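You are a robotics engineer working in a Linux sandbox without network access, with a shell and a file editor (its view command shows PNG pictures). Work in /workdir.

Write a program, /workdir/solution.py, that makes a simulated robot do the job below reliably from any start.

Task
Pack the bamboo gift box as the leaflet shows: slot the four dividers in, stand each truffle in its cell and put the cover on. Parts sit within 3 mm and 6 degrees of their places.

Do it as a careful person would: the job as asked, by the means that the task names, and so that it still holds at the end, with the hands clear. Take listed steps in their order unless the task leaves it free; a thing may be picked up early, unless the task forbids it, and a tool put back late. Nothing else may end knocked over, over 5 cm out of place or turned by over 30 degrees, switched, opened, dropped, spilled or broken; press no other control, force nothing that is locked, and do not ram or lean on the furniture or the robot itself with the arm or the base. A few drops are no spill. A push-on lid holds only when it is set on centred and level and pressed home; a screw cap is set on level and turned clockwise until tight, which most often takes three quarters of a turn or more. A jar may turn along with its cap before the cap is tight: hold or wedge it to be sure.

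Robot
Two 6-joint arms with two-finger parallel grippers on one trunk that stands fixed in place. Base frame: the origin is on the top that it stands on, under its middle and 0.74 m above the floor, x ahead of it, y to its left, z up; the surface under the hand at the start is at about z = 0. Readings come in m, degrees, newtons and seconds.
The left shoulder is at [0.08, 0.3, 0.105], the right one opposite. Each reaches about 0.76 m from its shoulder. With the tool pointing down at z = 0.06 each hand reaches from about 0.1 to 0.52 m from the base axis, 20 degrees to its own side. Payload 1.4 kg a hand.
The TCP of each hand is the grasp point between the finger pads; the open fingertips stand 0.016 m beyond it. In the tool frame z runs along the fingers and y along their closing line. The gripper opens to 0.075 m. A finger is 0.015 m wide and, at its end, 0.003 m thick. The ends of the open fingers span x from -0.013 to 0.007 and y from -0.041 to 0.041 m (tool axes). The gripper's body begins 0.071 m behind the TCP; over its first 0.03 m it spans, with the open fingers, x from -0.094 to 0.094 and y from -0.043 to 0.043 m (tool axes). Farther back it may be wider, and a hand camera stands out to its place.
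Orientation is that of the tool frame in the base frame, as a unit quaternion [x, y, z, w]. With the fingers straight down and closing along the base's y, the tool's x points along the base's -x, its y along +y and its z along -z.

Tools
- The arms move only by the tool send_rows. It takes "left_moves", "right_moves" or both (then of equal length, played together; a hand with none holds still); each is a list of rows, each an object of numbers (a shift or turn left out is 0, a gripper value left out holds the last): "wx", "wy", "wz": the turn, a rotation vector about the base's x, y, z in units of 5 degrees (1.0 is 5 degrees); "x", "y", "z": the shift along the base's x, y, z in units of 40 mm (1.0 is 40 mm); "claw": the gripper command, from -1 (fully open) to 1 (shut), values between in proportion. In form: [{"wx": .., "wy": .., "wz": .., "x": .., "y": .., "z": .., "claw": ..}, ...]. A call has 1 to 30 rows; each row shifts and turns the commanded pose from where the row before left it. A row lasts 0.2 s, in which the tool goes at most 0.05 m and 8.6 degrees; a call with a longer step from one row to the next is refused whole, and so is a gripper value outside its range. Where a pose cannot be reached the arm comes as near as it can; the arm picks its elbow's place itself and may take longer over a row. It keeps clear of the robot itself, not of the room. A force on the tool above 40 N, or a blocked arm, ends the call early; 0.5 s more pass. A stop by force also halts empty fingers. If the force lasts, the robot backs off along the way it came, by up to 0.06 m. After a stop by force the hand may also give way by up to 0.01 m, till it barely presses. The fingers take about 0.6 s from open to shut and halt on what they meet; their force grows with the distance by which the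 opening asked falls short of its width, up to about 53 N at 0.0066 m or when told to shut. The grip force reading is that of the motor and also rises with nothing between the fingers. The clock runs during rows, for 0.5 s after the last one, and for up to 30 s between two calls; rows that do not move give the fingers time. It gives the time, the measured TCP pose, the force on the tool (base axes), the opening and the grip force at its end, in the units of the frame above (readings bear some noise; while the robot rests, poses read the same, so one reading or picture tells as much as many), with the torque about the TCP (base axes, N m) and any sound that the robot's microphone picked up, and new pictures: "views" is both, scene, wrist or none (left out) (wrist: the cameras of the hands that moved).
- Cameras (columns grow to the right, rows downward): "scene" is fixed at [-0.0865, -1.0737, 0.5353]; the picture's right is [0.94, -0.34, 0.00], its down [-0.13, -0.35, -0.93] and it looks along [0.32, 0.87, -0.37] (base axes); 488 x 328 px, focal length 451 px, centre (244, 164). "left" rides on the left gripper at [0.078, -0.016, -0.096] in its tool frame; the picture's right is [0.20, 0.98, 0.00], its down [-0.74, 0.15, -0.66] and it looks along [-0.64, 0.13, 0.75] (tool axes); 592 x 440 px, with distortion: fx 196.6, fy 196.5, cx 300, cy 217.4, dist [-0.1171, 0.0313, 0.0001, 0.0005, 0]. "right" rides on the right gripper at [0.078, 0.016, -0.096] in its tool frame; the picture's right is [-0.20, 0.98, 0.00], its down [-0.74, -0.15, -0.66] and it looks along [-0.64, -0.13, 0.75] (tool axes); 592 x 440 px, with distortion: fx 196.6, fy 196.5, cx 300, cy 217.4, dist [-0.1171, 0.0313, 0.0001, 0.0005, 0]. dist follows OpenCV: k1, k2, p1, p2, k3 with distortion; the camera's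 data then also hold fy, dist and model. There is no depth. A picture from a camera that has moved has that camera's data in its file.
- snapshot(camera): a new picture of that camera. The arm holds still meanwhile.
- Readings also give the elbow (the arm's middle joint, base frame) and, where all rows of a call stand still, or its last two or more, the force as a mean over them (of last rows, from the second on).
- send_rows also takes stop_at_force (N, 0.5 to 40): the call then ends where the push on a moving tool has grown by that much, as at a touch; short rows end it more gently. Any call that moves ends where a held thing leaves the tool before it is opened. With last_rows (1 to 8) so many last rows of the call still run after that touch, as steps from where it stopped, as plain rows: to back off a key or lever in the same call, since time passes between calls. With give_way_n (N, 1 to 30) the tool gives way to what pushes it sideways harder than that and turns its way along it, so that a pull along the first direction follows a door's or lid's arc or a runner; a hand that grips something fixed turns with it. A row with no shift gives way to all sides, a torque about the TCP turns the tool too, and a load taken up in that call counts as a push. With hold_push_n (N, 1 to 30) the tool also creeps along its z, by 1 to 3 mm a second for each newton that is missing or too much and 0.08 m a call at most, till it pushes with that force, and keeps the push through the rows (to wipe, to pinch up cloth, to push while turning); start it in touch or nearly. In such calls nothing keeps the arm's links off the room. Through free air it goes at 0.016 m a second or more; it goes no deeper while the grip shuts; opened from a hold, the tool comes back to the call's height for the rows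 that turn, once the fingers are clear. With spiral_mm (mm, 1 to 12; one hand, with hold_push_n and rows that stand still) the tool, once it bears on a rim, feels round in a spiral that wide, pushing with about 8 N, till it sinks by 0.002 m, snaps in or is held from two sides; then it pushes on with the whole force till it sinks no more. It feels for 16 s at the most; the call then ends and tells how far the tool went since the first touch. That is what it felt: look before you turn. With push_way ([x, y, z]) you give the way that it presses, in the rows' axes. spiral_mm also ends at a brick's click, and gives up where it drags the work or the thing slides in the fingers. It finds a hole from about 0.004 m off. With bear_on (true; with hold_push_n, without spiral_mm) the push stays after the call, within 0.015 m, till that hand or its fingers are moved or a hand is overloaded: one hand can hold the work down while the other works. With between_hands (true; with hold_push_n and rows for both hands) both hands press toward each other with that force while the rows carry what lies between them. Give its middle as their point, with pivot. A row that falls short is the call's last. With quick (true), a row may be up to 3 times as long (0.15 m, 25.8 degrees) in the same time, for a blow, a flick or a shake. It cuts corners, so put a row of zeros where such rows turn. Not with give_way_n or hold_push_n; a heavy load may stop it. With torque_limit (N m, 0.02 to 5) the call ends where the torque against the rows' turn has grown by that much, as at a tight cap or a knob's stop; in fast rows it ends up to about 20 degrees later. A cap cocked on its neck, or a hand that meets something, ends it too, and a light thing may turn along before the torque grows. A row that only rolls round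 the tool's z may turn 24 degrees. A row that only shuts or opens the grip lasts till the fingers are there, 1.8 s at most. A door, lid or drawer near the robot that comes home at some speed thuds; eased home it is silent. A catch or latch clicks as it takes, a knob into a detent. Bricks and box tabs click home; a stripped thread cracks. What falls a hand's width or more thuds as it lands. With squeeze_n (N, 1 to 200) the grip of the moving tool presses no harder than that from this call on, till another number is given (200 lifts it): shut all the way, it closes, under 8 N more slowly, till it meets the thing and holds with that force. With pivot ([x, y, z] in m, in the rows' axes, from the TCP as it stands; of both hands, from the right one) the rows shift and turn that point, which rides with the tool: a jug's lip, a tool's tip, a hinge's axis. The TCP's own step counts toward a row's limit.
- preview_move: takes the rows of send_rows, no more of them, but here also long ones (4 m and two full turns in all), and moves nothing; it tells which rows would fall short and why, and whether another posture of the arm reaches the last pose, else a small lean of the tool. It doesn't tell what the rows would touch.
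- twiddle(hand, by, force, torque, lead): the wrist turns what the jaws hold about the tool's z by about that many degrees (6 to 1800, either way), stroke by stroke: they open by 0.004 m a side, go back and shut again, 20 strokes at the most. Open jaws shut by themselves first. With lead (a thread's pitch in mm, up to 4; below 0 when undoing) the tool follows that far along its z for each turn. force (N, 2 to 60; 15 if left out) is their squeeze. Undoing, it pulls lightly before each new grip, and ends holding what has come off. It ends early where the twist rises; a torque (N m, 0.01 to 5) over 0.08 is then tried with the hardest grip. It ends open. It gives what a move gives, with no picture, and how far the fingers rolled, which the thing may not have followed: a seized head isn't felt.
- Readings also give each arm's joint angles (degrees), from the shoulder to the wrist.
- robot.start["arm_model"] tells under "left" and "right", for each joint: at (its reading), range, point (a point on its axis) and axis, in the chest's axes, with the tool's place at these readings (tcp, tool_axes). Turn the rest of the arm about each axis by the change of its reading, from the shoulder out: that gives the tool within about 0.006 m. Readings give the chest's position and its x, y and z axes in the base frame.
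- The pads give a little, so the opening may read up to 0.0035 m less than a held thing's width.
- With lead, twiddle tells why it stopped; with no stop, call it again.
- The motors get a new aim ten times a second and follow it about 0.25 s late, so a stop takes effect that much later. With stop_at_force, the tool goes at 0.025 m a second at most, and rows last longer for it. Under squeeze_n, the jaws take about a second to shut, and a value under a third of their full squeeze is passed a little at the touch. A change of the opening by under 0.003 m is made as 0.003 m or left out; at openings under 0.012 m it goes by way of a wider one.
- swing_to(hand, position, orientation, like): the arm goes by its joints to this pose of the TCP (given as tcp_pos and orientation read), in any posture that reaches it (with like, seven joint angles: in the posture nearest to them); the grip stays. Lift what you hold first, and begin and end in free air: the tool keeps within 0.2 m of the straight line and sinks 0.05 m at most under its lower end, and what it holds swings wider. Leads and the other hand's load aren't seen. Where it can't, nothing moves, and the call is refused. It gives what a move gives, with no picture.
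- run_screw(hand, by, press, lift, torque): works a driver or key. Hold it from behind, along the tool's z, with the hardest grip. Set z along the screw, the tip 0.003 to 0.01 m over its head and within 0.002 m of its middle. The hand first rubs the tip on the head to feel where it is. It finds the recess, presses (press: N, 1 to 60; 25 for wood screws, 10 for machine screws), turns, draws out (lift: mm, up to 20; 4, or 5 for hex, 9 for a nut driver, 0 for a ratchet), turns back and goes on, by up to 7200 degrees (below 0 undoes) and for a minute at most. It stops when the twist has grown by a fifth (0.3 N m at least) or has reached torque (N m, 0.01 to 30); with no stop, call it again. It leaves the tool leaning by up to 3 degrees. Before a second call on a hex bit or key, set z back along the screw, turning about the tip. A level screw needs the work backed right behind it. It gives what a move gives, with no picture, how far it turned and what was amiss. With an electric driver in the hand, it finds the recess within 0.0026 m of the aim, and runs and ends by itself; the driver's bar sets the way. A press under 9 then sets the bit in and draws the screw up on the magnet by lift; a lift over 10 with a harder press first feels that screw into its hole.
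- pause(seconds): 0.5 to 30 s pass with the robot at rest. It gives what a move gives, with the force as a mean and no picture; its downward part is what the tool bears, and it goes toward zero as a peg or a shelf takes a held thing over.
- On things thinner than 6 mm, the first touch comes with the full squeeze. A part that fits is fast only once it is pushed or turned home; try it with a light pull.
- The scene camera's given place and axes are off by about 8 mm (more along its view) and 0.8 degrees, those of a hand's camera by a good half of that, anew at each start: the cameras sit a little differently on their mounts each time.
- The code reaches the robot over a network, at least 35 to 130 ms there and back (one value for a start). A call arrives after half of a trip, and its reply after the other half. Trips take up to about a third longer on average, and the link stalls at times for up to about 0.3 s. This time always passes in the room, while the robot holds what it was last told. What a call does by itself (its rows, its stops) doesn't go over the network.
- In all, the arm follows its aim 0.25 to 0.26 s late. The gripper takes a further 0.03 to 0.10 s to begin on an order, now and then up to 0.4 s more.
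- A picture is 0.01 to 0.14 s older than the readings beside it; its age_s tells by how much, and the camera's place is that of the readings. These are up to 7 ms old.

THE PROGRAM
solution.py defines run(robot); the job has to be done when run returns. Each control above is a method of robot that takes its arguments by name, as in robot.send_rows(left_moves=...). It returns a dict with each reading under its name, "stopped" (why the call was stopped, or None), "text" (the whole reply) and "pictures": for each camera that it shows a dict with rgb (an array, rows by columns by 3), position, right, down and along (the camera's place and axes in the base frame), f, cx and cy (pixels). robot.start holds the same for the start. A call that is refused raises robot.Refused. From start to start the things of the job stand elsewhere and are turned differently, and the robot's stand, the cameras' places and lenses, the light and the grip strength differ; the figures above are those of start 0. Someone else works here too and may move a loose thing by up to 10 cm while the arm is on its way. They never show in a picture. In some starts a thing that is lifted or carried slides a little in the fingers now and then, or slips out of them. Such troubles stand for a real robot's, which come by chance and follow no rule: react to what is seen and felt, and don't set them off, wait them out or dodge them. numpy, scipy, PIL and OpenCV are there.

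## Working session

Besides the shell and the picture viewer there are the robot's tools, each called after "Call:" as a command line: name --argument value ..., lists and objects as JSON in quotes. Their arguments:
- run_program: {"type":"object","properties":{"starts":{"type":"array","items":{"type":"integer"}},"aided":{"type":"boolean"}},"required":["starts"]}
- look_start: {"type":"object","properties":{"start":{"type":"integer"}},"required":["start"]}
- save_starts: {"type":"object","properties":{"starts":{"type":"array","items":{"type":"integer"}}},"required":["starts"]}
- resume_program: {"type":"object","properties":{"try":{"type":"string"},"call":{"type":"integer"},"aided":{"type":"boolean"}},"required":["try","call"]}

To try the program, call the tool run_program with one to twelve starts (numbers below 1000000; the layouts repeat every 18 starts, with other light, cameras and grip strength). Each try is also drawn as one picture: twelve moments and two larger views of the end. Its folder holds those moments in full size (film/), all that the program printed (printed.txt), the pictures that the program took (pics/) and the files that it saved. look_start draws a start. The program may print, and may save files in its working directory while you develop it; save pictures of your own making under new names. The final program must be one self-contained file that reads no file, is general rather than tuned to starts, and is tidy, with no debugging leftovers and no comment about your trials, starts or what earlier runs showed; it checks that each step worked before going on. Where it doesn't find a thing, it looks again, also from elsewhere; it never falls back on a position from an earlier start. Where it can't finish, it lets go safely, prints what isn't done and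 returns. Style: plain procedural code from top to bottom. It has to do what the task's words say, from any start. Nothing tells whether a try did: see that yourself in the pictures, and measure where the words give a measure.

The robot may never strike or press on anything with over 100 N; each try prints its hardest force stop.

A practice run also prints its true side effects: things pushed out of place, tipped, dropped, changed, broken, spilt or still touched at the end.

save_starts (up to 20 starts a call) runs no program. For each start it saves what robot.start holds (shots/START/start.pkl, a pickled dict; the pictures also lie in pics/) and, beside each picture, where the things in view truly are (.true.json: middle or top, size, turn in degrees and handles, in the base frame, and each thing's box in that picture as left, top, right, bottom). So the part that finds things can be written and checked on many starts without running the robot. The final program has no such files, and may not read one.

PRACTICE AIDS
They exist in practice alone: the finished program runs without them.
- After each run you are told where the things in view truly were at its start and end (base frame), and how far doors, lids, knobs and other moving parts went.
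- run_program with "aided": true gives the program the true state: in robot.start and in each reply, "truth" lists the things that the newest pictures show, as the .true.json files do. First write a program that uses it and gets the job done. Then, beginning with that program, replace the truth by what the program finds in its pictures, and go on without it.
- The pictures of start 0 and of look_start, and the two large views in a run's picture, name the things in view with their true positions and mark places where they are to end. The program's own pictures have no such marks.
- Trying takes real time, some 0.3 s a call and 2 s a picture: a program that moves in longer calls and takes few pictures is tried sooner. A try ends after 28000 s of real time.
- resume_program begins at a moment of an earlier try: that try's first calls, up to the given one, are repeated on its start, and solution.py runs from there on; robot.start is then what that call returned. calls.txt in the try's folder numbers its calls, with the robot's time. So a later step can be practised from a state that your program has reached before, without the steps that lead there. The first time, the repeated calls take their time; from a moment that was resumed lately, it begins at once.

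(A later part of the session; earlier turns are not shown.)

View /workdir/tmp/b.png

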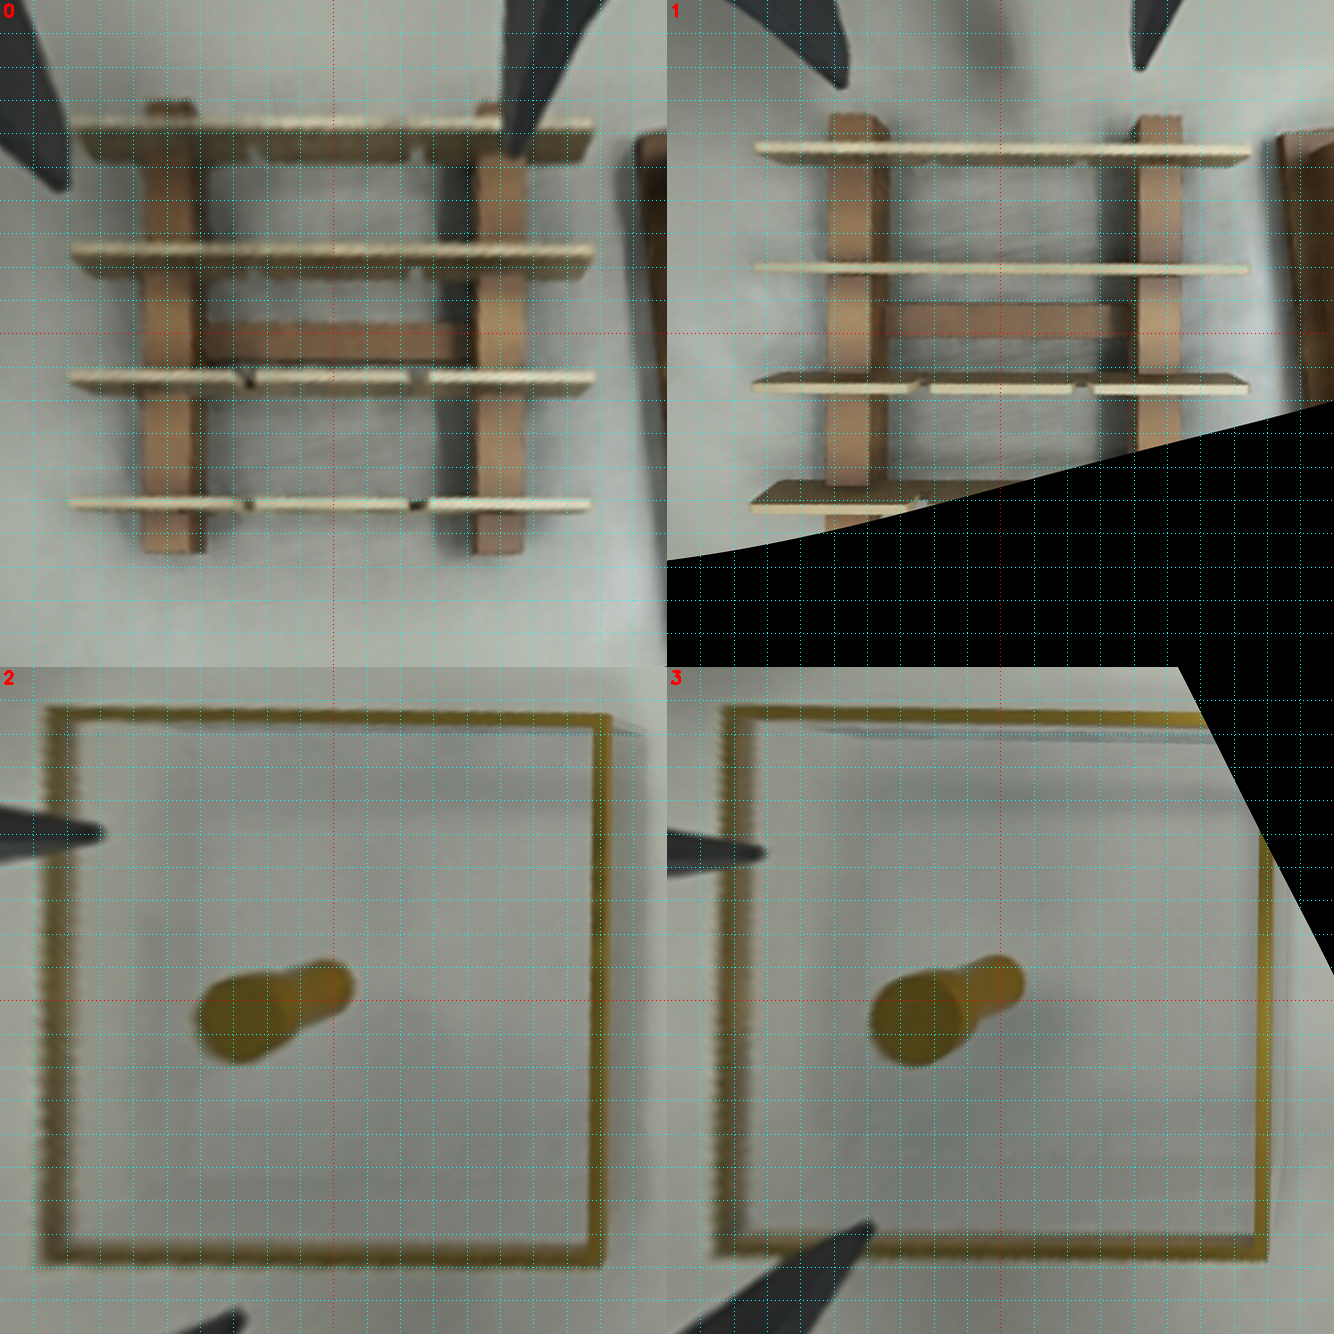

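View /workdir/tmp/a.png

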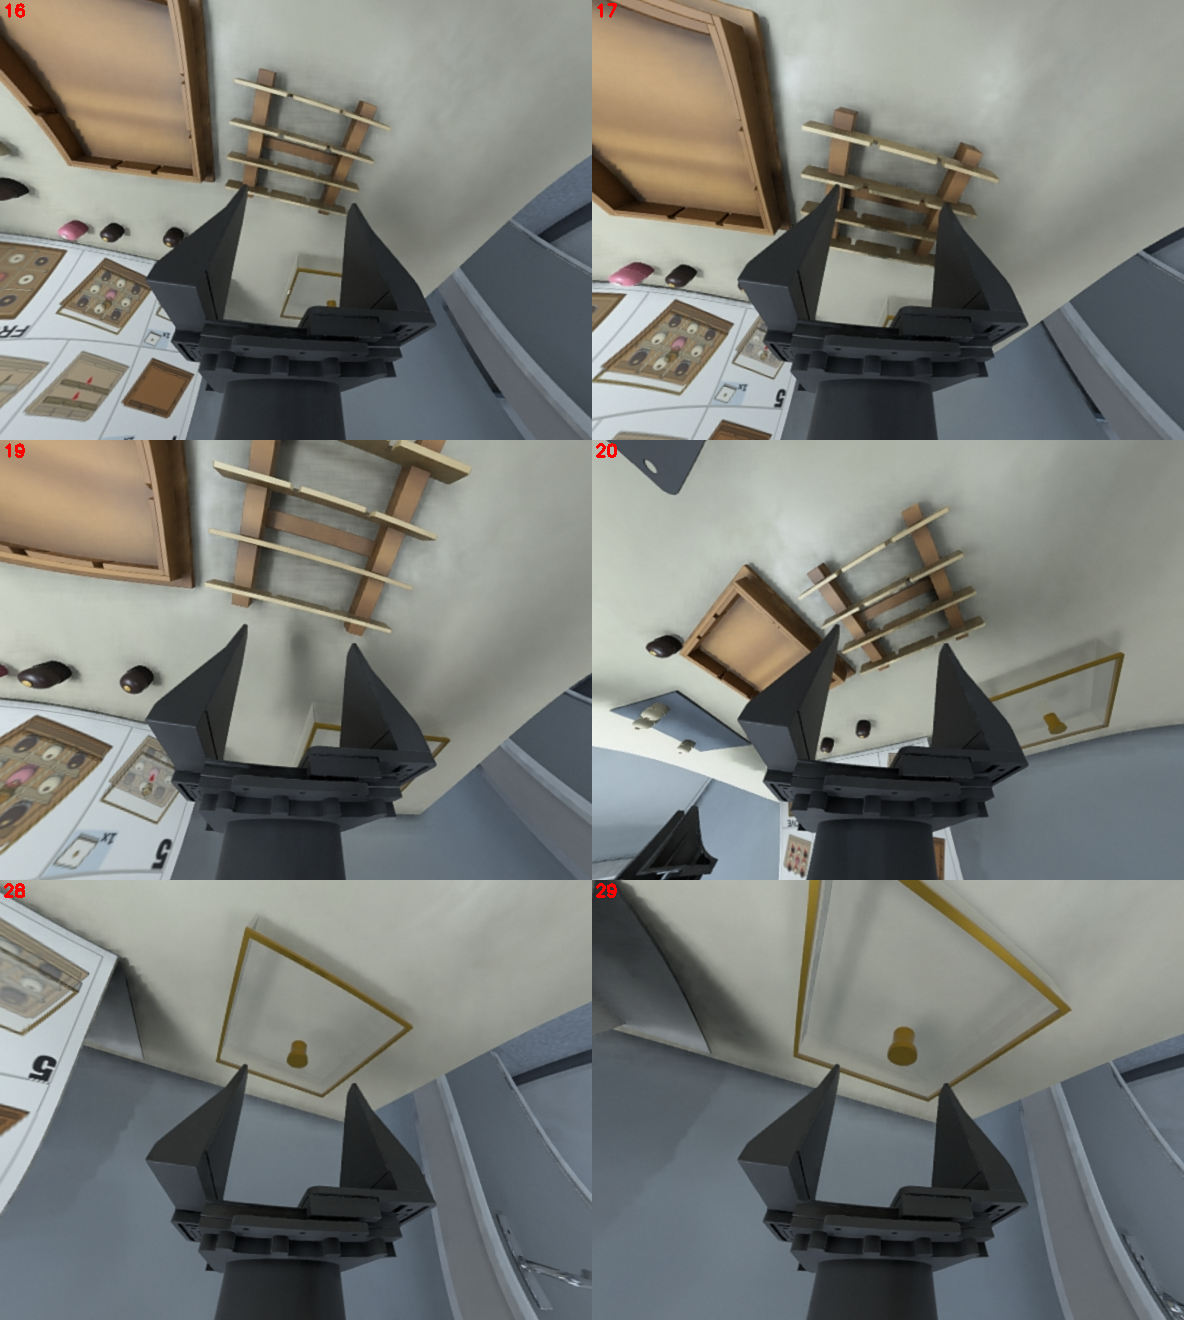

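```bash
cd /workdir; python - <<'E'
import pickle,numpy as np
d=pickle.load(open('shots/0/start.pkl','rb'))
print(d['arm_model']['left']); print(d['arm_model']['right']); print({k:v for k,v in d['pictures']['left'].items() if k!='rgb'}); print(d.keys())
L=pickle.load(open('runs/004_start4/log.pkl','rb'))
print({k:v for k,v in L[5][1].items() if k not in('pictures','truth')})
E
cat dev/e2.py | head -40; cat runs/004_start4/printed.txt | cut -c1-220 | tail -12
```

```text
{'at': [0.27, 24.89, 0.0, 72.01, 82.63, 89.53, 0.62], 'range': [[-148.0, 173.0], [-88.0, 118.0], [0.0, 0.0], [2.0, 175.0], [-88.0, 88.0], [2.0, 178.0], [-118.0, 118.0]], 'point': [[0.06, 0.3, -0.0409], [0.08, 0.2999, 0.0], [0.08, 0.2999, 0.0], [0.1911, 0.2994, 0.2395], [0.4416, 0.2982, 0.2696], [0.4817, 0.298, 0.196], [0.4424, 0.2979, 0.1603]], 'axis': [[0.0, 0.0, -1.0], [0.0047, 1.0, 0.0], [0.0, 0.0, 0.0], [0.0047, 1.0, 0.0], [0.0047, 1.0, 0.0], [1.0, -0.0047, 0.0082], [-0.0082, 0.0083, 0.9999]], 'slides': [False, False, False, False, False, False, False], 'tcp': [0.3995, 0.2965, 0.029], 'tool_axes': [[-1.0, -0.0062, -0.0081], [-0.0061, 0.9999, -0.0083], [0.0082, -0.0083, -0.9999]]}
{'at': [0.28, 24.73, 0.0, 73.02, 81.83, 89.67, 0.72], 'range': [[-148.0, 173.0], [-88.0, 118.0], [0.0, 0.0], [2.0, 175.0], [-88.0, 88.0], [2.0, 178.0], [-118.0, 118.0]], 'point': [[0.06, -0.3, -0.0409], [0.08, -0.2999, 0.0], [0.08, -0.2999, 0.0], [0.1904, -0.2993, 0.2398], [0.4413, -0.2981, 0.2662], [0.4813, -0.298, 0.1925], [0.4421, -0.2979, 0.1569]], 'axis': [[0.0, 0.0, 1.0], [-0.0049, 1.0, 0.0], [0.0, 0.0, 0.0], [-0.0049, 1.0, 0.0], [-0.0049, 1.0, 0.0], [-1.0, -0.0049, -0.0073], [0.0073, 0.0059, -1.0]], 'slides': [False, False, False, False, False, False, False], 'tcp': [0.3991, -0.2968, 0.0256], 'tool_axes': [[-0.9999, 0.0078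, -0.0072], [0.0077, 1.0, 0.0059], [0.0073, 0.0059, -1.0]]}
{'position': array([0.3203, 0.2821, 0.2303]), 'right': array([-0.2096,  0.9778, -0.0094]), 'down': array([0.7322, 0.1632, 0.6612]), 'along': array([ 0.6481,  0.1316, -0.7501]), 'f': 196.6, 'cx': 300.0, 'cy': 217.4, 'fy': 196.5, 'dist': array([-1.171e-01,  3.130e-02,  1.000e-04,  5.000e-04,  0.000e+00]), 'model': 'radial', 'age_s': 0.113}
dict_keys(['stopped', 'text', 'time_s', 'left_tcp_pos', 'left_orientation', 'left_wrist_force', 'left_torque', 'left_grip_width', 'left_gripper_force', 'left_joint angles', 'left_elbow', 'right_tcp_pos', 'right_orientation', 'right_wrist_force', 'right_torque', 'right_grip_width', 'right_gripper_force', 'right_joint angles', 'right_elbow', 'chest position', 'chest axes', 'pictures', 'arm_model'])
{'stopped': None, 'text': "time_s: 8.4\nleft_tcp_pos: [0.3408, 0.0632, 0.0764]\nleft_orientation: [0.383, 0.924, 0.002, -0.005]\nleft_wrist_force: [-0.2, 1.5, 2.1]\nleft_mean force: [-0.19, 0.63, 1.46]\nleft_torque: [0.04, 0.04, 0.03]\nleft_grip_width: 0.0749\nleft_gripper_force: 0.0\nleft_joint angles: [40.7, 32.4, 0.0, 74.0, 74.1, 90.0, -4.3]\nleft_elbow: [0.1819, 0.195, 0.3281]\nright_tcp_pos: [0.3995, -0.2966, 0.1306]\nright_orientation: [0.003, 1.0, 0.003, 0.005]\nright_wrist_force: [-1.1, 0.0, -0.4]\nright_mean force: [-0.52, -0.02, -0.13]\nright_torque: [0.02, -0.02, 0.01]\nright_grip_width: 0.0749\nright_gripper_force: 0.1\nright_joint angles: [0.3, 24.7, 0.0, 73.0, 81.7, 89.6, 0.7]\nright_elbow: [0.1901, -0.2988, 0.3451]\nleft joints allow a turn about the tool's z of: [110.0, -120.0]\nchest position: [-0.0001, 0.0001, 0.1049]\nchest axes: [[1.0, 0.0, 0.0], [0.0, 1.0, 0.0], [0.0, 0.0, 1.0]]", 'time_s': 8.4, 'left_tcp_pos': [0.3408, 0.0632, 0.0764], 'left_orientation': [0.383, 0.924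, 0.002, -0.005], 'left_wrist_force': [-0.2, 1.5, 2.1], 'left_mean force': [-0.19, 0.63, 1.46], 'left_torque': [0.04, 0.04, 0.03], 'left_grip_width': 0.0749, 'left_gripper_force': 0.0, 'left_joint angles': [40.7, 32.4, 0.0, 74.0, 74.1, 90.0, -4.3], 'left_elbow': [0.1819, 0.195, 0.3281], 'right_tcp_pos': [0.3995, -0.2966, 0.1306], 'right_orientation': [0.003, 1.0, 0.003, 0.005], 'right_wrist_force': [-1.1, 0.0, -0.4], 'right_mean force': [-0.52, -0.02, -0.13], 'right_torque': [0.02, -0.02, 0.01], 'right_grip_width': 0.0749, 'right_gripper_force': 0.1, 'right_joint angles': [0.3, 24.7, 0.0, 73.0, 81.7, 89.6, 0.7], 'right_elbow': [0.1901, -0.2988, 0.3451], "left joints allow a turn about the tool's z of": [110.0, -120.0], 'chest position': [-0.0001, 0.0001, 0.1049], 'chest axes': [[1.0, 0.0, 0.0], [0.0, 1.0, 0.0], [0.0, 0.0, 1.0]]}
def run(robot):
    init(robot)
    b=np.array([0.323,0.081,0]); st=np.array([0.279,0.318,0]); c=np.array([0.533,0.431,0])
    try:
        go('left',[0.35,0.25,0.13],DOWN,tag='a')
        for yaw,tilt,d in [(0,0,[0,0,.13]),(0,0,[0,0,.075]),(-45,0,[0,0,.13]),(-45,0,[0.02,-0.02,.075]),(-90,0,[0,0,.075]),(-90,0,[0,0,.13]),(-135,0,[0,0,.1]),(-90,0,[0,-0.04,.055]),(-45,-30,[0,0,.1]),(-45,-20,[0,0,.2]),(-45,15,[-0.03,0.03,.07]),(0,0,[0.04,0,.055]),(45,0,[0,0,.1]),(0,0,[-0.05,0,.08]),(0,0,[-0.08,0,.055])]:
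            go('left',b+d,tool(yaw,tilt),tag='box',views='wrist')
        go('left',[0.3,0.2,0.12],DOWN,tag='a')
        for yaw,tilt,d in [(0,0,[0,0,.12]),(0,0,[-0.02,0,.06]),(0,-20,[-0.07,0,.06]),(0,10,[0.07,0,.06]),(-45,0,[0,0,.1]),(-94,0,[0,0,.12]),(-94,0,[0,0,.06]),(-45,0,[0,0,.1]),(0,0,[0,0,.12]),(86,0,[0,0,.07]),(0,0,[0,0,.12])]:
            go('left',st+d,tool(yaw,tilt),tag='rack',views='wrist')
        for yaw,tilt,d in [(15,0,[-0.12,-0.03,.11]),(15,-25,[-0.05,-0.01,.14]),(15,-25,[0,0,.1]),(15,-25,[-0.13,-0.03,.05])]:
            go('left',c+d,tool(yaw,tilt),tag='cover',views='wrist')
        go('left',b+[0,0,.1],tool(0),tag='b')
        go('left',b+[0,0,.07],tool(0),tag='b')
        for ax in range(3):
            for sg in [1]*8+[-1]*12+[1]*4:
                d=np.zeros(3); d[ax]=sg*.001
                p0,R0=pose(S['r'],'left'); r=rel('left',d); p,R=pose(r,'left')
                print('step',ax,sg,((p-p0)*1e3).round(1),Rot.from_matrix(R@R0.T).as_rotvec(degrees=True).round(2),r['left_wrist_force'],r['left_joint angles'])
        for cl in [0,.5,.8,1]:
            r=robot.send_rows(left_moves=[{'claw':cl}]*3,views='wrist'); LOG.append(('claw',r,cl)); print(cl,r['left_grip_width'])
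    finally: save()
step 2 -1 [ 0.   0.4 -1.2] [0. 0. 0.] [2.8, -2.1, 0.8] [35.8, 24.7, 0.0, 87.4, 68.9, 90.2, 36.1]
step 2 -1 [ 0.9 -0.1 -0.3] [-0.11 -0.11 -0.11] [-0.1, -0.2, 1.2] [35.7, 24.7, 0.0, 87.5, 68.7, 90.2, 36.1]
step 2 -1 [ 0.   0.  -0.4] [0. 0. 0.] [1.7, -1.3, 1.0] [35.7, 24.7, 0.0, 87.5, 68.6, 90.2, 36.1]
step 2 -1 [ 0.2 -0.1 -1.3] [-0.11 -0.12  0.11] [1.0, -1.0, 1.4] [35.7, 24.7, 0.0, 87.8, 68.3, 90.2, 36.1]
step 2 1 [-0.1  0.   0.1] [0. 0. 0.] [-1.4, 0.7, -0.9] [35.7, 24.7, 0.0, 87.8, 68.3, 90.2, 36.1]
step 2 1 [ 0.2 -0.1  0.4] [0. 0. 0.] [-2.9, 1.3, -1.2] [35.7, 24.7, 0.0, 87.7, 68.4, 90.2, 36.1]
step 2 1 [ 0.9 -0.7  1.3] [-0.11 -0.11 -0.  ] [0.4, -0.4, -1.0] [35.7, 24.7, 0.0, 87.4, 68.5, 90.2, 36.1]
step 2 1 [-0.1  0.   0.3] [0. 0. 0.] [0.1, 0.3, -2.2] [35.7, 24.7, 0.0, 87.4, 68.5, 90.2, 36.1]
0 0.0382
0.5 0.0191
0.8 0.0079
1 0.0
```

```bash
mkdir -p /workdir/dev/p; cd /workdir/dev/p; cat > a_geo.py <<'E'
import cv2
import numpy as np
from scipy.ndimage import gaussian_filter1d, map_coordinates, maximum_filter1d
from scipy.spatial.transform import Rotation

inv, norm = np.linalg.inv, np.linalg.norm
HANDS = ("left", "right")
MM, DEG = 0.001, np.pi / 180


class Trouble(Exception):
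    """A step that can't be carried through."""


# ---------------------------------------------------------------- poses and cameras

def twist(x):
    """The 4 x 4 pose for a shift and a rotation vector; also for a list of them."""
    x = np.asarray(x, float)
    pose = np.zeros(x.shape[:-1] + (4, 4))
    pose[..., :3, :3] = Rotation.from_rotvec(x[..., 3:]).as_matrix()
    pose[..., :3, 3], pose[..., 3, 3] = x[..., :3], 1
    return pose


def untwist(pose):
    return np.concatenate([pose[..., :3, 3], Rotation.from_matrix(pose[..., :3, :3]).as_rotvec()], -1)


def shift(x=0.0, y=0.0, z=0.0, yaw=0.0):
    return twist([x, y, z, 0, 0, yaw])


def frame(axes, position):
    return twist(np.r_[position, Rotation.from_matrix(np.transpose(axes)).as_rotvec()])


def pointing(position, yaw, lean=0.0):
    """A tool pose with the fingers down; they lean toward the direction yaw, away from the camera."""
    return shift(*position, yaw) @ twist([0, 0, 0, 0, np.pi - lean, 0])


def apply(pose, points):
    return np.asarray(points) @ pose[:3, :3].T + pose[:3, 3]


def adjoint(pose):
    turn = pose[:3, :3]
    return np.block([[turn, np.cross(pose[:3, 3], turn.T).T], [np.zeros((3, 3)), turn]])


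def yaw_of(pose):
    return np.arctan2(pose[1, 0], pose[0, 0])


def wrap(angle, period=2 * np.pi):
    return (angle + period / 2) % period - period / 2


def project(picture, points):
    """Pixels of points that are given in the camera's frame."""
    depth = np.maximum(points[..., 2], MM)
    x, y = points[..., 0] / depth, points[..., 1] / depth
    k1, k2, p1, p2, k3 = picture["dist"]
    r = np.minimum(x * x + y * y, 6)
    gain = 1 + r * (k1 + r * (k2 + r * k3))
    return np.stack([picture["cx"] + picture["f"] * (x * gain + 2 * p1 * x * y + p2 * (r + 2 * x * x)),
                     picture["cy"] + picture["fy"] * (y * gain + 2 * p2 * x * y + p1 * (r + 2 * y * y))], -1)


def rays(picture, pixels):
    """Unit directions through pixels, in the camera's frame."""
    lens = np.array([[picture["f"], 0, picture["cx"]], [0, picture["fy"], picture["cy"]], [0, 0, 1]])
    flat = cv2.undistortPointsIter(np.reshape(pixels, (-1, 1, 2)).astype(float), lens,
                                   np.array(picture["dist"], float), None, None, (3, 50, 1e-9))[:, 0]
    way = np.c_[flat, np.ones(len(flat))]
    return way / norm(way, axis=1, keepdims=True)


def sample(image, pixels):
    at = np.moveaxis(pixels[..., ::-1], -1, 0)
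    return np.stack([map_coordinates(image[..., c], at, order=1, mode="nearest") for c in range(image.shape[2])], -1)
E
cat > b_arm.py <<'E'
# ---------------------------------------------------------------- arms and their errors
# One Kalman filter holds how each link of each arm truly sits, and where box, stand and cover lie on the table.

JOINTS = [0, 1, 3, 4, 5, 6]
ERRORS = {"left": slice(0, 48), "right": slice(48, 96)}
PLACES = {"box": slice(96, 99), "stand": slice(99, 102), "cover": slice(102, 105)}
PLAY = np.r_[[0.6 * MM] * 3, [0.2 * DEG] * 3]
ARMS, WORLD = {}, {}


def tool_reading(reply, hand):
    return twist(np.r_[reply[hand + "_tcp_pos"], Rotation.from_quat(reply[hand + "_orientation"]).as_rotvec()])


def camera_reading(picture):
    return frame([picture["right"], picture["down"], picture["along"]], picture["position"])


def set_up(robot):
    WORLD.update(robot=robot, state=np.zeros(105), spread=np.eye(105), found=set())
    for hand in HANDS:
        model, start = robot.start["arm_model"][hand], robot.start
        points = np.add(model["point"], start["chest position"])[JOINTS]
        axes = np.array(model["axis"])[JOINTS]
        mount = inv(tool_reading(start, hand)) @ camera_reading(start["pictures"][hand])
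        ARMS[hand] = dict(
            base=points[0], steps=[shift(*step) for step in np.diff(points, axis=0, prepend=0)],
            axes=axes / norm(axes, axis=1, keepdims=True),
            tool=frame(model["tool_axes"], np.add(model["tcp"], start["chest position"]) - points[-1]),
            limits=(np.array(model["range"]) - np.c_[model["at"]])[JOINTS] * DEG,
            mount=mount, eye=mount, angles=np.zeros(6), squeeze=200)
        sigma = np.tile(np.r_[[4 * MM] * 3, [0.02] * 3], (8, 1))
        sigma[0], sigma[3, 4], sigma[5, 5] = np.r_[[12 * MM] * 3, [0.01] * 3], 0.07, 0.05
        sigma[6], sigma[7] = np.r_[[5 * MM] * 3, [0.007] * 3], PLAY
        WORLD["spread"][ERRORS[hand], ERRORS[hand]] = np.diag(sigma.ravel() ** 2)
    note(robot.start)


def note(reply):
    """Takes over a reply's readings."""
    WORLD["reply"] = reply
    for hand, arm in ARMS.items():
        arm["angles"] = solve(hand, tool_reading(reply, hand), true=False, angles=arm["angles"])[0][0]
        arm["width"] = reply[hand + "_grip_width"]
    return reply


def links(hand, angles=None, true=True):
    """Frames of the six joints, the camera (twice) and the tool: as they truly lie, or as they are read."""
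    arm = ARMS[hand]
    angles = arm["angles"] if angles is None else angles
    errors = twist(WORLD["state"][ERRORS[hand]].reshape(8, 6) * true)
    pose, frames = np.tile(np.eye(4), angles.shape[:-1] + (1, 1)), []
    for j in range(6):
        frames.append(pose @ arm["steps"][j] @ errors[j])
        pose = frames[-1] @ twist(angles[..., j, None] * np.r_[0, 0, 0, arm["axes"][j]])
    camera = pose @ arm["tool"] @ arm["mount"] @ errors[6] @ errors[7]
    return frames + [camera, camera, camera @ inv(arm["eye" if true else "mount"])]


def tool_pose(hand):
    return links(hand)[-1]


def solve(hand, goals, true=True, angles=None):
    """Joint angles for tool poses, and how far each set stays within the joints' ranges (below 0: out of reach)."""
    arm, goals = ARMS[hand], np.reshape(goals, (-1, 4, 4))
    if angles is None:
        angles = np.zeros((len(goals), 6))
        wrist = goals[:, :3, 3] - 0.15 * goals[:, :3, 2] - arm["base"]
        angles[:, 0] = np.arctan2(wrist[:, 1], wrist[:, 0]) * arm["axes"][0, 2]
        angles[:, 5] = wrap(np.arctan2(-goals[:, 0, 1], goals[:, 1, 1]) - angles[:, 0] * arm["axes"][0, 2])
        angles[:, 5] *= arm["axes"][5, 2]
    angles = np.array(angles, ndmin=2)
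    for _ in range(30):
        frames = links(hand, angles, true)
        tool = frames[-1]
        miss = np.c_[(goals - tool)[:, :3, 3], untwist(goals @ inv(tool))[:, 3:]]
        if np.abs(miss).max() < 1e-5:
            break
        axes = np.stack([frames[j][:, :3, :3] @ arm["axes"][j] for j in range(6)], 1)
        levers = np.stack([(tool - frames[j])[:, :3, 3] for j in range(6)], 1)
        slope = np.concatenate([np.cross(axes, levers), axes], 2)
        step = np.linalg.solve(slope @ slope.transpose(0, 2, 1) + 1e-5 * np.eye(6), slope @ miss[..., None])[..., 0]
        angles = wrap(angles + step / np.maximum(1, np.abs(step).max(1, keepdims=True) / 0.4))
    margin = np.minimum(angles - arm["limits"][:, 0], arm["limits"][:, 1] - angles).min(1)
    return angles, np.where(np.abs(miss).max(1) < MM, margin, -1)


def place_of(name):
    x, y, yaw = WORLD["state"][PLACES[name]]
    return shift(x, y, 0, yaw)


def loosen(name, distance, angle):
    """Allows for a thing having been moved."""
    WORLD["spread"][PLACES[name], PLACES[name]] += np.diag([distance, distance, angle]) ** 2


def expect(hand, place, name=None):
    """A pose as the hand's camera should see it, and how that depends on the filter's state."""
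    frames = links(hand)
    slope = np.zeros((6, 105))
    slope[:, ERRORS[hand]] = np.hstack([-adjoint(inv(place) @ link) for link in frames[:8]])
    if name:
        slope[:, PLACES[name]] = adjoint(inv(place) @ shift(*place[:3, 3]))[:, [0, 1, 5]]
    return inv(frames[7]) @ place, slope


def renew_play(hand):
    """The last of an arm's errors is the play of its joints, which is new after each move."""
    play = slice(ERRORS[hand].stop - 6, ERRORS[hand].stop)
    WORLD["state"][play] = WORLD["spread"][play] = WORLD["spread"][:, play] = 0
    WORLD["spread"][play, play] = np.diag(PLAY ** 2)


def learn(hand, name, seen, weight):
    """Corrects the filter by a thing's pose as the hand's camera saw it."""
    before, spread = WORLD["state"], WORLD["spread"]
    noise = inv(weight + np.eye(6))
    for _ in range(3):
        expected, slope = expect(hand, place_of(name), name)
        gain = spread @ slope.T @ inv(slope @ spread @ slope.T + noise)
        WORLD["state"] = before + gain @ (untwist(inv(expected) @ seen) + slope @ (WORLD["state"] - before))
    keep = np.eye(105) - gain @ slope
    WORLD["spread"] = keep @ spread @ keep.T + gain @ noise @ gain.T


# ---------------------------------------------------------------- moving

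def rows_to(hand, goal, stride=35 * MM, angles=None):
    """Rows from the arm's posture to a true tool pose; the way curves round the arm's base."""
    arm = ARMS[hand]
    start = arm["angles"] if angles is None else angles
    (end,), (margin,) = solve(hand, goal)
    if margin < 0:
        raise Trouble("a pose is out of the %s arm's reach" % hand)
    poses = links(hand, np.linspace(start, end, 41), true=False)[-1]
    ends = poses[[0, -1], :3, 3] - arm["base"]
    radius, bearing, height = np.linspace(*np.c_[norm(ends[:, :2], axis=1), np.arctan2(ends[:, 1], ends[:, 0]),
                                                 ends[:, 2]], 41).T
    places = np.c_[radius * np.cos(bearing), radius * np.sin(bearing), height]
    turns = untwist(poses[1:] @ inv(poses[:-1]))[:, 3:]
    steps = np.c_[np.diff(places, axis=0), turns]
    count = int(40 * max(norm(steps[:, :3], axis=1).max() / stride, norm(turns, axis=1).max() / (7 * DEG))) + 1
    way = np.vstack([np.zeros(6), np.cumsum(steps, 0)])
    way = np.stack([np.interp(np.linspace(0, 40, count + 1), np.arange(41), column) for column in way.T], 1)
    return [dict(zip(("x", "y", "z", "wx", "wy", "wz"), map(float, row)))
            for row in np.diff(way, axis=0) / np.r_[[40 * MM] * 3, [5 * DEG] * 3]]


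def send(hand, rows, **options):
    for first in range(0, len(rows), 30):
        reply = note(WORLD["robot"].send_rows(**{hand + "_moves": rows[first:first + 30]}, **options))
        if reply["stopped"]:
            break
    return reply


def miss_of(hand, goal):
    """How far the tool is from a pose: shift and turn in the table's axes."""
    tool = tool_pose(hand)
    return np.r_[(goal - tool)[:3, 3], untwist(goal @ inv(tool))[3:]]


def move(hand, goal, within=1.0, stride=35 * MM, **options):
    """Moves to a true tool pose, and corrects up to four times till the tool is within that distance of it."""
    for _ in range(5):
        reply = send(hand, rows_to(hand, goal, stride) + [{"x": 0.0}], **options)
        miss = miss_of(hand, goal)
        if reply["stopped"] or max(norm(miss[:3]), 0.07 * norm(miss[3:])) < within:
            break
    return reply


def claw_for(width):
    return float(np.clip(1 - (width - 0.7 * MM) / (37.5 * MM), -1, 1))


def grip(hand, width, squeeze=200):
    send(hand, [{"claw": claw_for(width)}] * 2, squeeze_n=squeeze)
    return ARMS[hand]["width"]
E
cat > c_track.py <<'E'
# ---------------------------------------------------------------- seeing things with straight edges
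# Such a thing is a list of blocks (low corner, high corner, material); its pose is fitted to the edges in a picture.

TABLE, WOOD, STRIP, GOLD, SLOT, OTHER = range(6)
SHADES = np.array([[1, 1, 1], [1, 1, 1], [0.95, 0.7, 0.5], [0.5, 0.32, 0.18], [1.15, 1.08, 0.95], [0.66, 0.59, 0.44],
                   [0.72, 0.56, 0.2], [0.6, 0.46, 0.15], [0.35, 0.22, 0.12], [0.35, 0.22, 0.12], [0, 0, 0], [0, 0, 0]])
FLOOR, RIM, PITCH = 8 * MM, 26 * MM, 49 * MM
STRIP_HALF, STRIP_HEIGHT = 75.5 * MM, 18 * MM
STAND_SLOTS, STAND_TOP = np.array([-54, -18, 18, 54]) * MM, 30 * MM
COVER_TOP = 40 * MM


def block(x, y, z, material):
    """Ranges are in mm."""
    return np.r_[np.transpose([x, y, z]).ravel() * MM, material]


def turned(blocks, quarters):
    """The blocks, turned about z by each of these numbers of quarter turns."""
    result = []
    for turn in (shift(yaw=q * np.pi / 2).round() for q in quarters):
        for one in blocks:
            corners = apply(turn, one[:6].reshape(2, 3))
            result.append(np.r_[corners.min(0), corners.max(0), one[6]])
    return result


def strip_block(y, bottom):
    return block((-75, 75), (y / MM - 1.5, y / MM + 1.5), (bottom / MM, bottom / MM + 18), STRIP)


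BOX = [block((-88, 88), (-88, 88), (0, 8), WOOD)] + turned(
    [block((72, 80), (-80, 80), (8, 26), WOOD)]
    + [block((71.99, 76), (y - 3.8, y + 3.8), (24, 26.01), SLOT) for y in (-24.5, 24.5)], range(4))
STAND = turned([block((43, 57), (-68, 68), (0, 19), WOOD)], (0, 2)) + [block((-43, 43), (-6, 6), (0, 6), WOOD)]
COVER = turned([block((79, 84), (-84, 84), (37, 40), GOLD)], range(4))


def cast(blocks, eye, ways):
    """What rays meet: the face's row in SHADES, and its distance."""
    ways = np.where(np.abs(ways) < 1e-9, 1e-9, ways)[:, None]
    one, other = (blocks[:, :3] - eye) / ways, (blocks[:, 3:6] - eye) / ways
    near = np.minimum(one, other)
    distance = near.max(2)
    distance[(distance > np.maximum(one, other).min(2)) | (distance < 0)] = 9
    first = np.arange(len(ways)), distance.argmin(1)
    face = 2 * blocks[first[1], 6].astype(int) + (near[first].argmax(1) < 2)
    return np.where(distance[first] < 9, face, TABLE), distance[first]


def outline(blocks, gap=4 * MM):
    """Points along all edges of the blocks, and the edges' directions."""
    points, ways = [], []
    for one in blocks[blocks[:, 6] != OTHER]:
        for axis in range(3):
            count, u, v = round((one[axis + 3] - one[axis]) / gap), (axis + 1) % 3, (axis + 2) % 3
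            for i, j in ((0, 0), (0, 3), (3, 0), (3, 3)):
                edge = np.zeros((count, 3))
                edge[:, axis] = np.interp(np.arange(count) + 0.5, (0, count), one[[axis, axis + 3]])
                edge[:, u], edge[:, v] = one[u + i], one[v + j]
                points.append(edge)
                ways.append(np.tile(np.eye(3)[axis], (count, 1)))
    return np.vstack(points), np.vstack(ways)


def tones(colours):
    """Brightness and warmth."""
    return np.stack([colours.mean(-1), 2 * (colours[..., 0] - colours[..., 2])], -1)


def prepare(picture):
    """Adds the picture in units of the table's colour, and a mask of the hand itself."""
    rgb = picture["rgb"].astype(np.float32)
    some = rgb[:220:3, ::3].reshape(-1, 3)
    table = some[(some.min(1) > 90) & (some.max(1) < 250) & (np.abs(some[:, 2] / (some[:, 0] + 1) - 0.865) < 0.185)]
    image = picture["image"] = rgb / np.median(table if len(table) > 50 else some, 0)
    dark = ((image.mean(2) < 0.55) & (image[..., 0] < image[..., 2])).astype(np.uint8)
    dark[330:] = 1
    labels = cv2.connectedComponents(cv2.morphologyEx(dark, cv2.MORPH_CLOSE, np.ones((3, 3))))[1]
    picture["hand"] = cv2.dilate((labels == labels[-1, 300]).astype(np.uint8), np.ones((7, 7))) > 0
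    return picture


def look(hand):
    picture = note(WORLD["robot"].snapshot(camera=hand))["pictures"][hand]
    renew_play(hand)
    return prepare(picture)


def in_view(picture, points):
    """Pixels of points in the camera's frame, and whether each lies in the picture and clear of the hand."""
    pixels, size = project(picture, points), np.array(picture["hand"].shape[::-1])
    good = (points[..., 2] > 0.03) & (norm(points[..., :2], axis=-1) < 2 * points[..., 2])
    good &= (np.abs(pixels - size / 2) < size / 2 - 5).all(-1)
    good[good] = ~picture["hand"][pixels[good][:, 1].astype(int), pixels[good][:, 0].astype(int)]
    return pixels, good


def visible_edges(picture, pose, blocks, edges):
    """The edge points that should show, with their pixels, normals and the step in tone across them."""
    pixels, good = in_view(picture, apply(pose, edges[0]))
    points, ways, pixels = edges[0][good], edges[1][good], pixels[good]
    if not len(points):
        return points, pixels, pixels, pixels
    along = project(picture, apply(pose, points + ways * 1e-4)) - pixels
    length = norm(along, axis=1)
    normals, eye = along[:, ::-1] * [-1, 1] / length[:, None], inv(pose)[:3, 3]
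    faces, distances = np.array([cast(blocks, eye, rays(picture, pixels + normals * side) @ pose[:3, :3])
                                 for side in (-1.6, -0.1, 0.1, 1.6)]).transpose(1, 0, 2)
    faces = faces.astype(int)
    steps = tones(SHADES[faces[2]]) - tones(SHADES[faces[1]])
    good = (norm(steps, axis=1) > 0.1) & (distances[1:3].min(0) > norm(points - eye, axis=1) - 2 * MM)
    good &= (length > 0.04) & (faces[0] == faces[1]) & (faces[2] == faces[3]) & (faces.max(0) < 2 * OTHER)
    return points[good], pixels[good], normals[good], steps[good]


def edge_slopes(picture, pose, points, normals):
    """How far edge points move along their normals for a twist of the pose."""
    pixels = project(picture, apply(pose, points))
    return np.stack([((project(picture, apply(pose @ nudge, points)) - pixels) * normals).sum(1) * 1e5
                     for nudge in twist(np.eye(6) * 1e-5)], 1)


def edge_profiles(picture, pixels, normals, steps, offsets):
    """Along each normal: the strength of the expected step, and how much it looks like that step (0 to 1)."""
    across = pixels[:, None] + normals[:, None] * offsets[:, None]
    along = (normals[:, ::-1] * [1, -1])[:, None]
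    tone = tones(np.mean([sample(picture["image"], across + along * k) for k in (-1, 0, 1)], 0))
    spacing, size = offsets[1] - offsets[0], norm(steps, axis=1)[:, None]
    change = gaussian_filter1d(tone, 0.6 / spacing, axis=1, order=1) / spacing
    strength = (change * steps[:, None]).sum(2) / size
    alike = np.clip((strength / (norm(change, axis=2) + 1e-6) - 0.5) / 0.3, 0, 1)
    return strength, alike * np.clip(strength / (tone[..., 0] + 0.15) / (0.12 * size), 0, 1)


def track(picture, guess, blocks, spread):
    """A thing's pose in the camera's frame near a guess, the share of its edges that fit, and the pose's weight."""
    blocks, pose, prior = np.array(blocks), guess, inv(spread)
    edges, chance = outline(blocks), np.random.default_rng(0)
    for scale in (1, 0.4, 0.15):
        points, pixels, normals, steps = visible_edges(picture, pose, blocks, edges)
        if len(points) < 20:
            return pose, 0, np.zeros((6, 6))
        slopes, root = edge_slopes(picture, pose, points, normals), np.linalg.cholesky(spread) * scale
        reach = np.clip(2.5 * np.percentile(norm(slopes @ root, axis=1), 90), 4, 40).round()
        fits = edge_profiles(picture, pixels, normals, steps, np.arange(-reach, reach + 0.1, 0.5))[1]
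        fits[:, [0, -1]] = 0
        so_far, middle, rows = untwist(inv(guess) @ pose), np.zeros(6), np.arange(len(points))
        for _ in range(7):
            blur = np.median(norm(slopes @ root, axis=1))
            soft = gaussian_filter1d(maximum_filter1d(fits, int(blur * 0.6) * 2 + 1, axis=1), 1 + blur * 0.4, axis=1)
            tries = middle + chance.standard_normal((1200, 6)) @ root.T
            scores = soft[rows, np.clip((tries @ slopes.T + reach) * 2 + 0.5, 0, 4 * reach).astype(int)].mean(1)
            best = tries[np.argsort(0.003 * ((tries + so_far) @ prior * (tries + so_far)).sum(1) - scores)[:40]]
            middle, root = best.mean(0), np.linalg.cholesky(1.3 * np.cov(best.T) + spread * (scale / 100) ** 2)
        pose = pose @ twist(middle)
    offsets = np.arange(-4, 4.1, 0.25)
    for _ in range(3):
        points, pixels, normals, steps = visible_edges(picture, pose, blocks, edges)
        if len(points) < 20:
            return pose, 0, np.zeros((6, 6))
        strength, fits = edge_profiles(picture, pixels, normals, steps, offsets)
        peaks = (strength >= np.roll(strength, 1, 1)) & (strength >= np.roll(strength, -1, 1)) & (abs(offsets) < 2.6)
        scores, rows = peaks * strength * fits * np.exp(-offsets ** 2 / 6), np.arange(len(points))
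        at = np.clip(scores.argmax(1), 1, len(offsets) - 2)
        low, top, high = (strength[rows, at + k] for k in (-1, 0, 1))
        quality = fits[rows, at] * (scores[rows, at] > 0)
        found = (offsets[at] + 0.125 * (low - high) / np.minimum(low - 2 * top + high, -1e-9)) * (quality > 0)
        slopes, so_far, step = edge_slopes(picture, pose, points, normals), untwist(inv(guess) @ pose), np.zeros(6)
        for _ in range(8):
            left = found - slopes @ step
            weighted = slopes.T * quality / (1 + (left / 0.6) ** 2) ** 2 / 1.5 ** 2
            step = np.linalg.solve(weighted @ slopes + prior, weighted @ found - prior @ so_far)
        pose = pose @ twist(step)
    return pose, np.mean((quality > 0.4) & (np.abs(left) < 1)), weighted @ slopes
E
cd ..; cat > build.py <<'E'
import sys,glob
parts=[open('/workdir/dev/p/'+n+'.py').read().strip('\n') for n in sys.argv[1].split(',')]+[open('/workdir/dev/'+n+'.py').read().strip('\n') for n in sys.argv[2:]]
open('/workdir/solution.py','w').write('\n\n\n'.join(parts)+'\n')
E
cat > dbg.py <<'E'
import pickle, time
np.set_printoptions(precision=1, suppress=True, linewidth=200)
LOG=[]
def show(x):
    x=np.asarray(x); x=untwist(x) if x.ndim==2 else x
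    return np.r_[x[:3]*1e3,x[3:]/DEG].round(1)
def keep(tag,hand,picture,**k):
    LOG.append(dict(tag=tag,hand=hand,pic={a:b for a,b in picture.items() if a not in('image','hand')},cam=links(hand)[7],tool=tool_pose(hand),width=ARMS[hand]['width'],truth=WORLD['reply'].get('truth'),angles=ARMS[hand]['angles'].copy(),time=WORLD['reply']['time_s'],**k))
def save(): pickle.dump(LOG,open('log.pkl','wb'))
def truths(name=None):
    r=WORLD['reply'] if WORLD['reply'].get('truth') else WORLD['robot'].start
    return [t for t in r['truth'] if name is None or name in t['name']]
E
python - <<'E'
import json
print(json.load(open('/workdir/shots/3/pics/000_scene.true.json')) if 0 else '')
import glob; print(glob.glob('/workdir/shots/3/**',recursive=True))
import pickle
L=pickle.load(open('/workdir/runs/005_start3/log.pkl','rb'))
for t in L[0][1]['truth']: print(t)
E
```

```text
['/workdir/shots/3/', '/workdir/shots/3/start.pkl', '/workdir/shots/3/pics', '/workdir/shots/3/pics/000_scene.png', '/workdir/shots/3/pics/000_left.json', '/workdir/shots/3/pics/000_left.png', '/workdir/shots/3/pics/000_scene.json', '/workdir/shots/3/pics/000_scene.true.json', '/workdir/shots/3/pics/000_right.true.json', '/workdir/shots/3/pics/000_right.png', '/workdir/shots/3/pics/000_left.true.json', '/workdir/shots/3/pics/000_right.json']
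{'name': 'bamboo gift box', 'centre': [0.354, -0.019, 0.013], 'size': [0.176, 0.176, 0.026], 'yaw': -89.0, 'tilt': 0, 'foot_top_z': [0.0, 0.026]}
{'name': 'notched divider', 'centre': [0.231, 0.199, 0.021], 'size': [0.151, 0.003, 0.018], 'yaw': -98.0, 'tilt': 0, 'foot_top_z': [0.012, 0.03]}
{'name': 'notched divider', 'centre': [0.267, 0.194, 0.021], 'size': [0.151, 0.003, 0.018], 'yaw': -98.0, 'tilt': 0, 'foot_top_z': [0.012, 0.03]}
{'name': 'notched divider', 'centre': [0.302, 0.189, 0.021], 'size': [0.151, 0.003, 0.018], 'yaw': -98.0, 'tilt': 180, 'foot_top_z': [0.012, 0.03]}
{'name': 'notched divider', 'centre': [0.338, 0.184, 0.021], 'size': [0.151, 0.003, 0.018], 'yaw': -98.0, 'tilt': 180, 'foot_top_z': [0.012, 0.03]}
{'name': 'dark chocolate truffle', 'centre': [0.47, -0.234, 0.014], 'size': [0.027, 0.027, 0.028], 'yaw': 48.0, 'tilt': 0, 'foot_top_z': [0.0, 0.028]}
{'name': 'dark chocolate truffle', 'centre': [0.189, 0.033, 0.014], 'size': [0.027, 0.027, 0.028], 'yaw': 21.0, 'tilt': 0, 'foot_top_z': [0.0, 0.028]}
{'name': 'dark chocolate truffle', 'centre': [0.328, -0.381, 0.013], 'size': [0.027, 0.027, 0.028], 'yaw': -160.0, 'tilt': 84, 'foot_top_z': [-0.005, 0.031]}
{'name': 'dark chocolate truffle', 'centre': [0.282, -0.313, 0.02], 'size': [0.027, 0.027, 0.028], 'yaw': 46.0, 'tilt': 0, 'foot_top_z': [0.006, 0.034]}
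{'name': 'white chocolate truffle', 'centre': [0.125, 0.029, 0.014], 'size': [0.027, 0.027, 0.028], 'yaw': -109.0, 'tilt': 0, 'foot_top_z': [0.0, 0.028]}
{'name': 'white chocolate truffle', 'centre': [0.16, -0.295, 0.014], 'size': [0.027, 0.027, 0.028], 'yaw': 8.0, 'tilt': 0, 'foot_top_z': [0.0, 0.028]}
{'name': 'white chocolate truffle', 'centre': [0.409, -0.409, 0.014], 'size': [0.027, 0.027, 0.028], 'yaw': 22.0, 'tilt': 0, 'foot_top_z': [0.0, 0.028]}
{'name': 'white chocolate truffle', 'centre': [0.199, -0.142, 0.014], 'size': [0.027, 0.027, 0.028], 'yaw': 12.0, 'tilt': 0, 'foot_top_z': [0.0, 0.028]}
{'name': 'pink chocolate truffle', 'centre': [0.281, -0.257, 0.02], 'size': [0.027, 0.027, 0.028], 'yaw': -131.0, 'tilt': 0, 'foot_top_z': [0.006, 0.034]}
{'name': 'clear box cover', 'centre': [0.569, 0.282, 0.03], 'size': [0.168, 0.168, 0.06], 'yaw': -57.0, 'tilt': 0, 'foot_top_z': [0.0, 0.06]}
{'name': 'slate board', 'centre': [0.333, -0.27, 0.003], 'size': [0.19, 0.19, 0.006], 'yaw': -90.0, 'tilt': 0, 'foot_top_z': [0.0, 0.006]}
```

```bash
cd /workdir/dev; cat > aid.py <<'E'
def sight(hand,name,blocks,picture=None,tag=''):
    picture=picture or look(hand)
    t=time.process_time()
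    guess,slope=expect(hand,place_of(name),name)
    spread=slope@WORLD['spread']@slope.T
    seen,support,weight=track(picture,guess,blocks,spread*2)
    if support>.55: learn(hand,name,seen,weight)
    print(tag,hand,name,'sup %.2f'%support,'innov',show(inv(guess)@seen),'sd',show(np.sqrt(np.diag(spread))),'%.1fs'%(time.process_time()-t))
    keep(tag or name,hand,picture,seen=seen,guess=guess,support=support)
    return support
def give(name,t,extra=0):
    WORLD['state'][PLACES[name]]=t['centre'][0],t['centre'][1],t['yaw']*DEG+extra
    s=PLACES[name]; WORLD['spread'][s]=0; WORLD['spread'][:,s]=0; WORLD['spread'][s,s]=np.diag([.001,.001,.01])**2
def bearing(hand,p): return np.arctan2(*(np.array(p)[:2]-ARMS[hand]['base'][:2])[::-1])
def polar(hand,r,b,z): return ARMS[hand]['base']*[1,1,0]+[r*np.cos(b),r*np.sin(b),z]
def tips_of(grey,guess):
    out=[]
    for u,v in guess:
        u,v=int(u),int(v); a=cv2.resize(grey[v-24:v+30,u-22:u+22].astype(np.float32),None,fx=6,fy=6,interpolation=cv2.INTER_CUBIC)
        m=(a<(np.percentile(a,5)+np.percentile(a,60))/2).astype(np.uint8); n,l=cv2.connectedComponents(m)
        k=np.bincount(l[-1][l[-1]>0]).argmax(); y,x=np.nonzero(l==k); top=y<y.min()+9
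        out.append([(x[top].mean()+.5)/6-.5+u-22,(y.min())/6-.5+v-24])
    return np.array(out)
def fit_eye(hand,pics):
    from scipy.optimize import least_squares
    p=pics[0]; X0=ARMS[hand]['mount']; P=[[0.006,-.039,.016],[0.006,.039,.016]]
    uv=tips_of(np.percentile([q['rgb'].mean(2) for q in pics],75,axis=0),project(p,apply(inv(X0),P)))
    s=least_squares(lambda x:(project(p,apply(inv(shift(*x)@X0),P))-uv).ravel(),np.zeros(3))
    ARMS[hand]['eye']=shift(*s.x)@X0; print(hand,'eye',s.x*1e3,s.fun)
def calibrate(hand):
    b=place_of('box')[:3,3]; be=bearing(hand,b); r=norm(b[:2]-ARMS[hand]['base'][:2]); pics=[]
    for dr,db,z,roll,lean in[(0,0,.14,0,0),(-.05,0,.09,50,0),(-.03,0,.1,-50,0),(-.03,0,.14,0,20)]:
        move(hand,pointing(polar(hand,min(r+dr,.40),be+db,z),be+roll*DEG,lean*DEG))
        give('box',truths('gift box')[0]); p=look(hand); give('box',truths('gift box')[0]); pics.append(p); sight(hand,'box',BOX,p)
    return pics
def survey(hand,bs):
    pics=[]
    for r,z,list_ in[(.40,.13,bs[0]),(.22,.13,bs[1])]:
        for b in list_:
            try: move(hand,pointing(polar(hand,r,b*DEG,z),b*DEG))
            except Trouble as e: print(e); continue
            p=look(hand); keep('survey',hand,p); pics.append(p)
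    return pics
E
cat > e4.py <<'E'
def run(robot):
    set_up(robot); give('box',truths('gift box')[0])
    try:
        pics=calibrate('left')+survey('left',[(-65,-35,-5),(0,-40,-80)])
        fit_eye('left',pics)
        move('left',pointing(polar('left',.3,.3,.12),.3))
        pics=calibrate('right')+survey('right',[(70,40,10,-20),(-50,-10,30,70)])
        fit_eye('right',pics)
        h='right'
        for t in truths('truffle'):
            c=np.array(t['centre']); r=norm(c[:2]-ARMS[h]['base'][:2]); b=bearing(h,c)
            if r>.44 or r<.16: continue
            move(h,pointing([*tool_pose(h)[:2,3],.1],yaw_of(tool_pose(h))+np.pi))
            for z,roll in[(.08,0),(.045,0),(.06,60)]:
                move(h,pointing([*c[:2],z],b+roll*DEG)); keep('truffle',h,look(h),c=c)
            move(h,pointing([*c[:2],.1],b))
        # each other's hands
        move('right',pointing([.3,-.16,.13],90*DEG,40*DEG))
        for yaw in(0,-90,-135):
            move('left',pointing([.3,.0,.1],yaw*DEG)); keep('other','right',look('right'),left=tool_pose('left'))
        for w in(.03,.0):
            grip('left',w); keep('other','right',look('right'),left=tool_pose('left')); keep('own','left',look('left'))
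        move('left',pointing([.3,.0,.1],0)); keep('other','right',look('right'),left=tool_pose('left'))
    finally: save()
E
python build.py a_geo,b_arm,c_track dbg aid e4; cd ..; python - <<'E'
import pickle,time
exec(open('solution.py').read())
class R: start=pickle.load(open('shots/3/start.pkl','rb'))
set_up(R)
for h in HANDS:
    print(ARMS[h]['angles']/DEG, show(inv(tool_pose(h))@tool_reading(R.start,h)))
    G=np.array([pointing(polar(h,r,b*DEG,z),(b+roll)*DEG,l*DEG) for r,b,z,roll,l in[(.3,0,.1,0,0),(.3,60,.1,100,0),(.3,-60,.1,-100,0),(.15,90,.02,0,0),(.55,0,.05,0,28),(.5,0,.05,0,0),(.1,0,.02,0,0)]])
    t=time.time(); a,m=solve(h,G); print(a/DEG,m/DEG,time.time()-t)
    r=rows_to(h,G[1]); print(len(r),r[0])
E
```

```text
[-0.  -0.   0.1 -0.   0.   0. ] [ 0.  0. -0. -0. -0. -0.]
[[ -0.3  -8.9  19.3  -9.9   0.5  -0.7]
 [-68.7 -19.4  31.8 -11.9   0.5  90.9]
 [ 68.1 -19.4  31.8 -11.9   0.5 -92.3]
 [-90.3 -37.2  67.3 -29.7   0.5  -0.7]
 [ -0.3  25.8 -22.  -31.3   0.5  -0.7]
 [ -0.3  38.8 -45.    6.6   0.5  -0.7]
 [ -0.3 -50.5  75.8 -24.8   0.5  -0.7]] [ 16.   18.   18.   34.9  37.4 -57.3  26.5] 0.008434534072875977
23 {'x': -0.04854694679002401, 'y': 0.3881661918416788, 'z': -0.033586959003128414, 'wx': -0.002526875716774776, 'wy': 0.010091027683957211, 'wz': 1.3872855103541593}
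[ 0.1 -0.   0.  -0.   0.   0. ] [-0.  0. -0.  0.  0. -0.]
[[ -0.3  -8.9  19.3  -9.8   0.4  -0.7]
 [ 68.2 -19.4  31.8 -11.8   0.4 -92.3]
 [-68.7 -19.4  31.8 -11.8   0.4  90.8]
 [ 89.8 -37.2  67.3 -29.6   0.4  -0.7]
 [ -0.3  25.8 -22.  -31.2   0.4  -0.7]
 [ -0.3  38.8 -45.    6.7   0.4  -0.7]
 [ -0.2 -50.5  75.7 -24.7   0.4  -0.7]] [ 16.   18.   18.   34.9  37.4 -57.3  26.4] 0.008299827575683594
23 {'x': -0.05644039692328463, 'y': 0.38031687293343697, 'z': -0.033586948266843365, 'wx': -0.010826331617558232, 'wy': 1.0643725160364114e-05, 'wz': 1.395224061441936}
```

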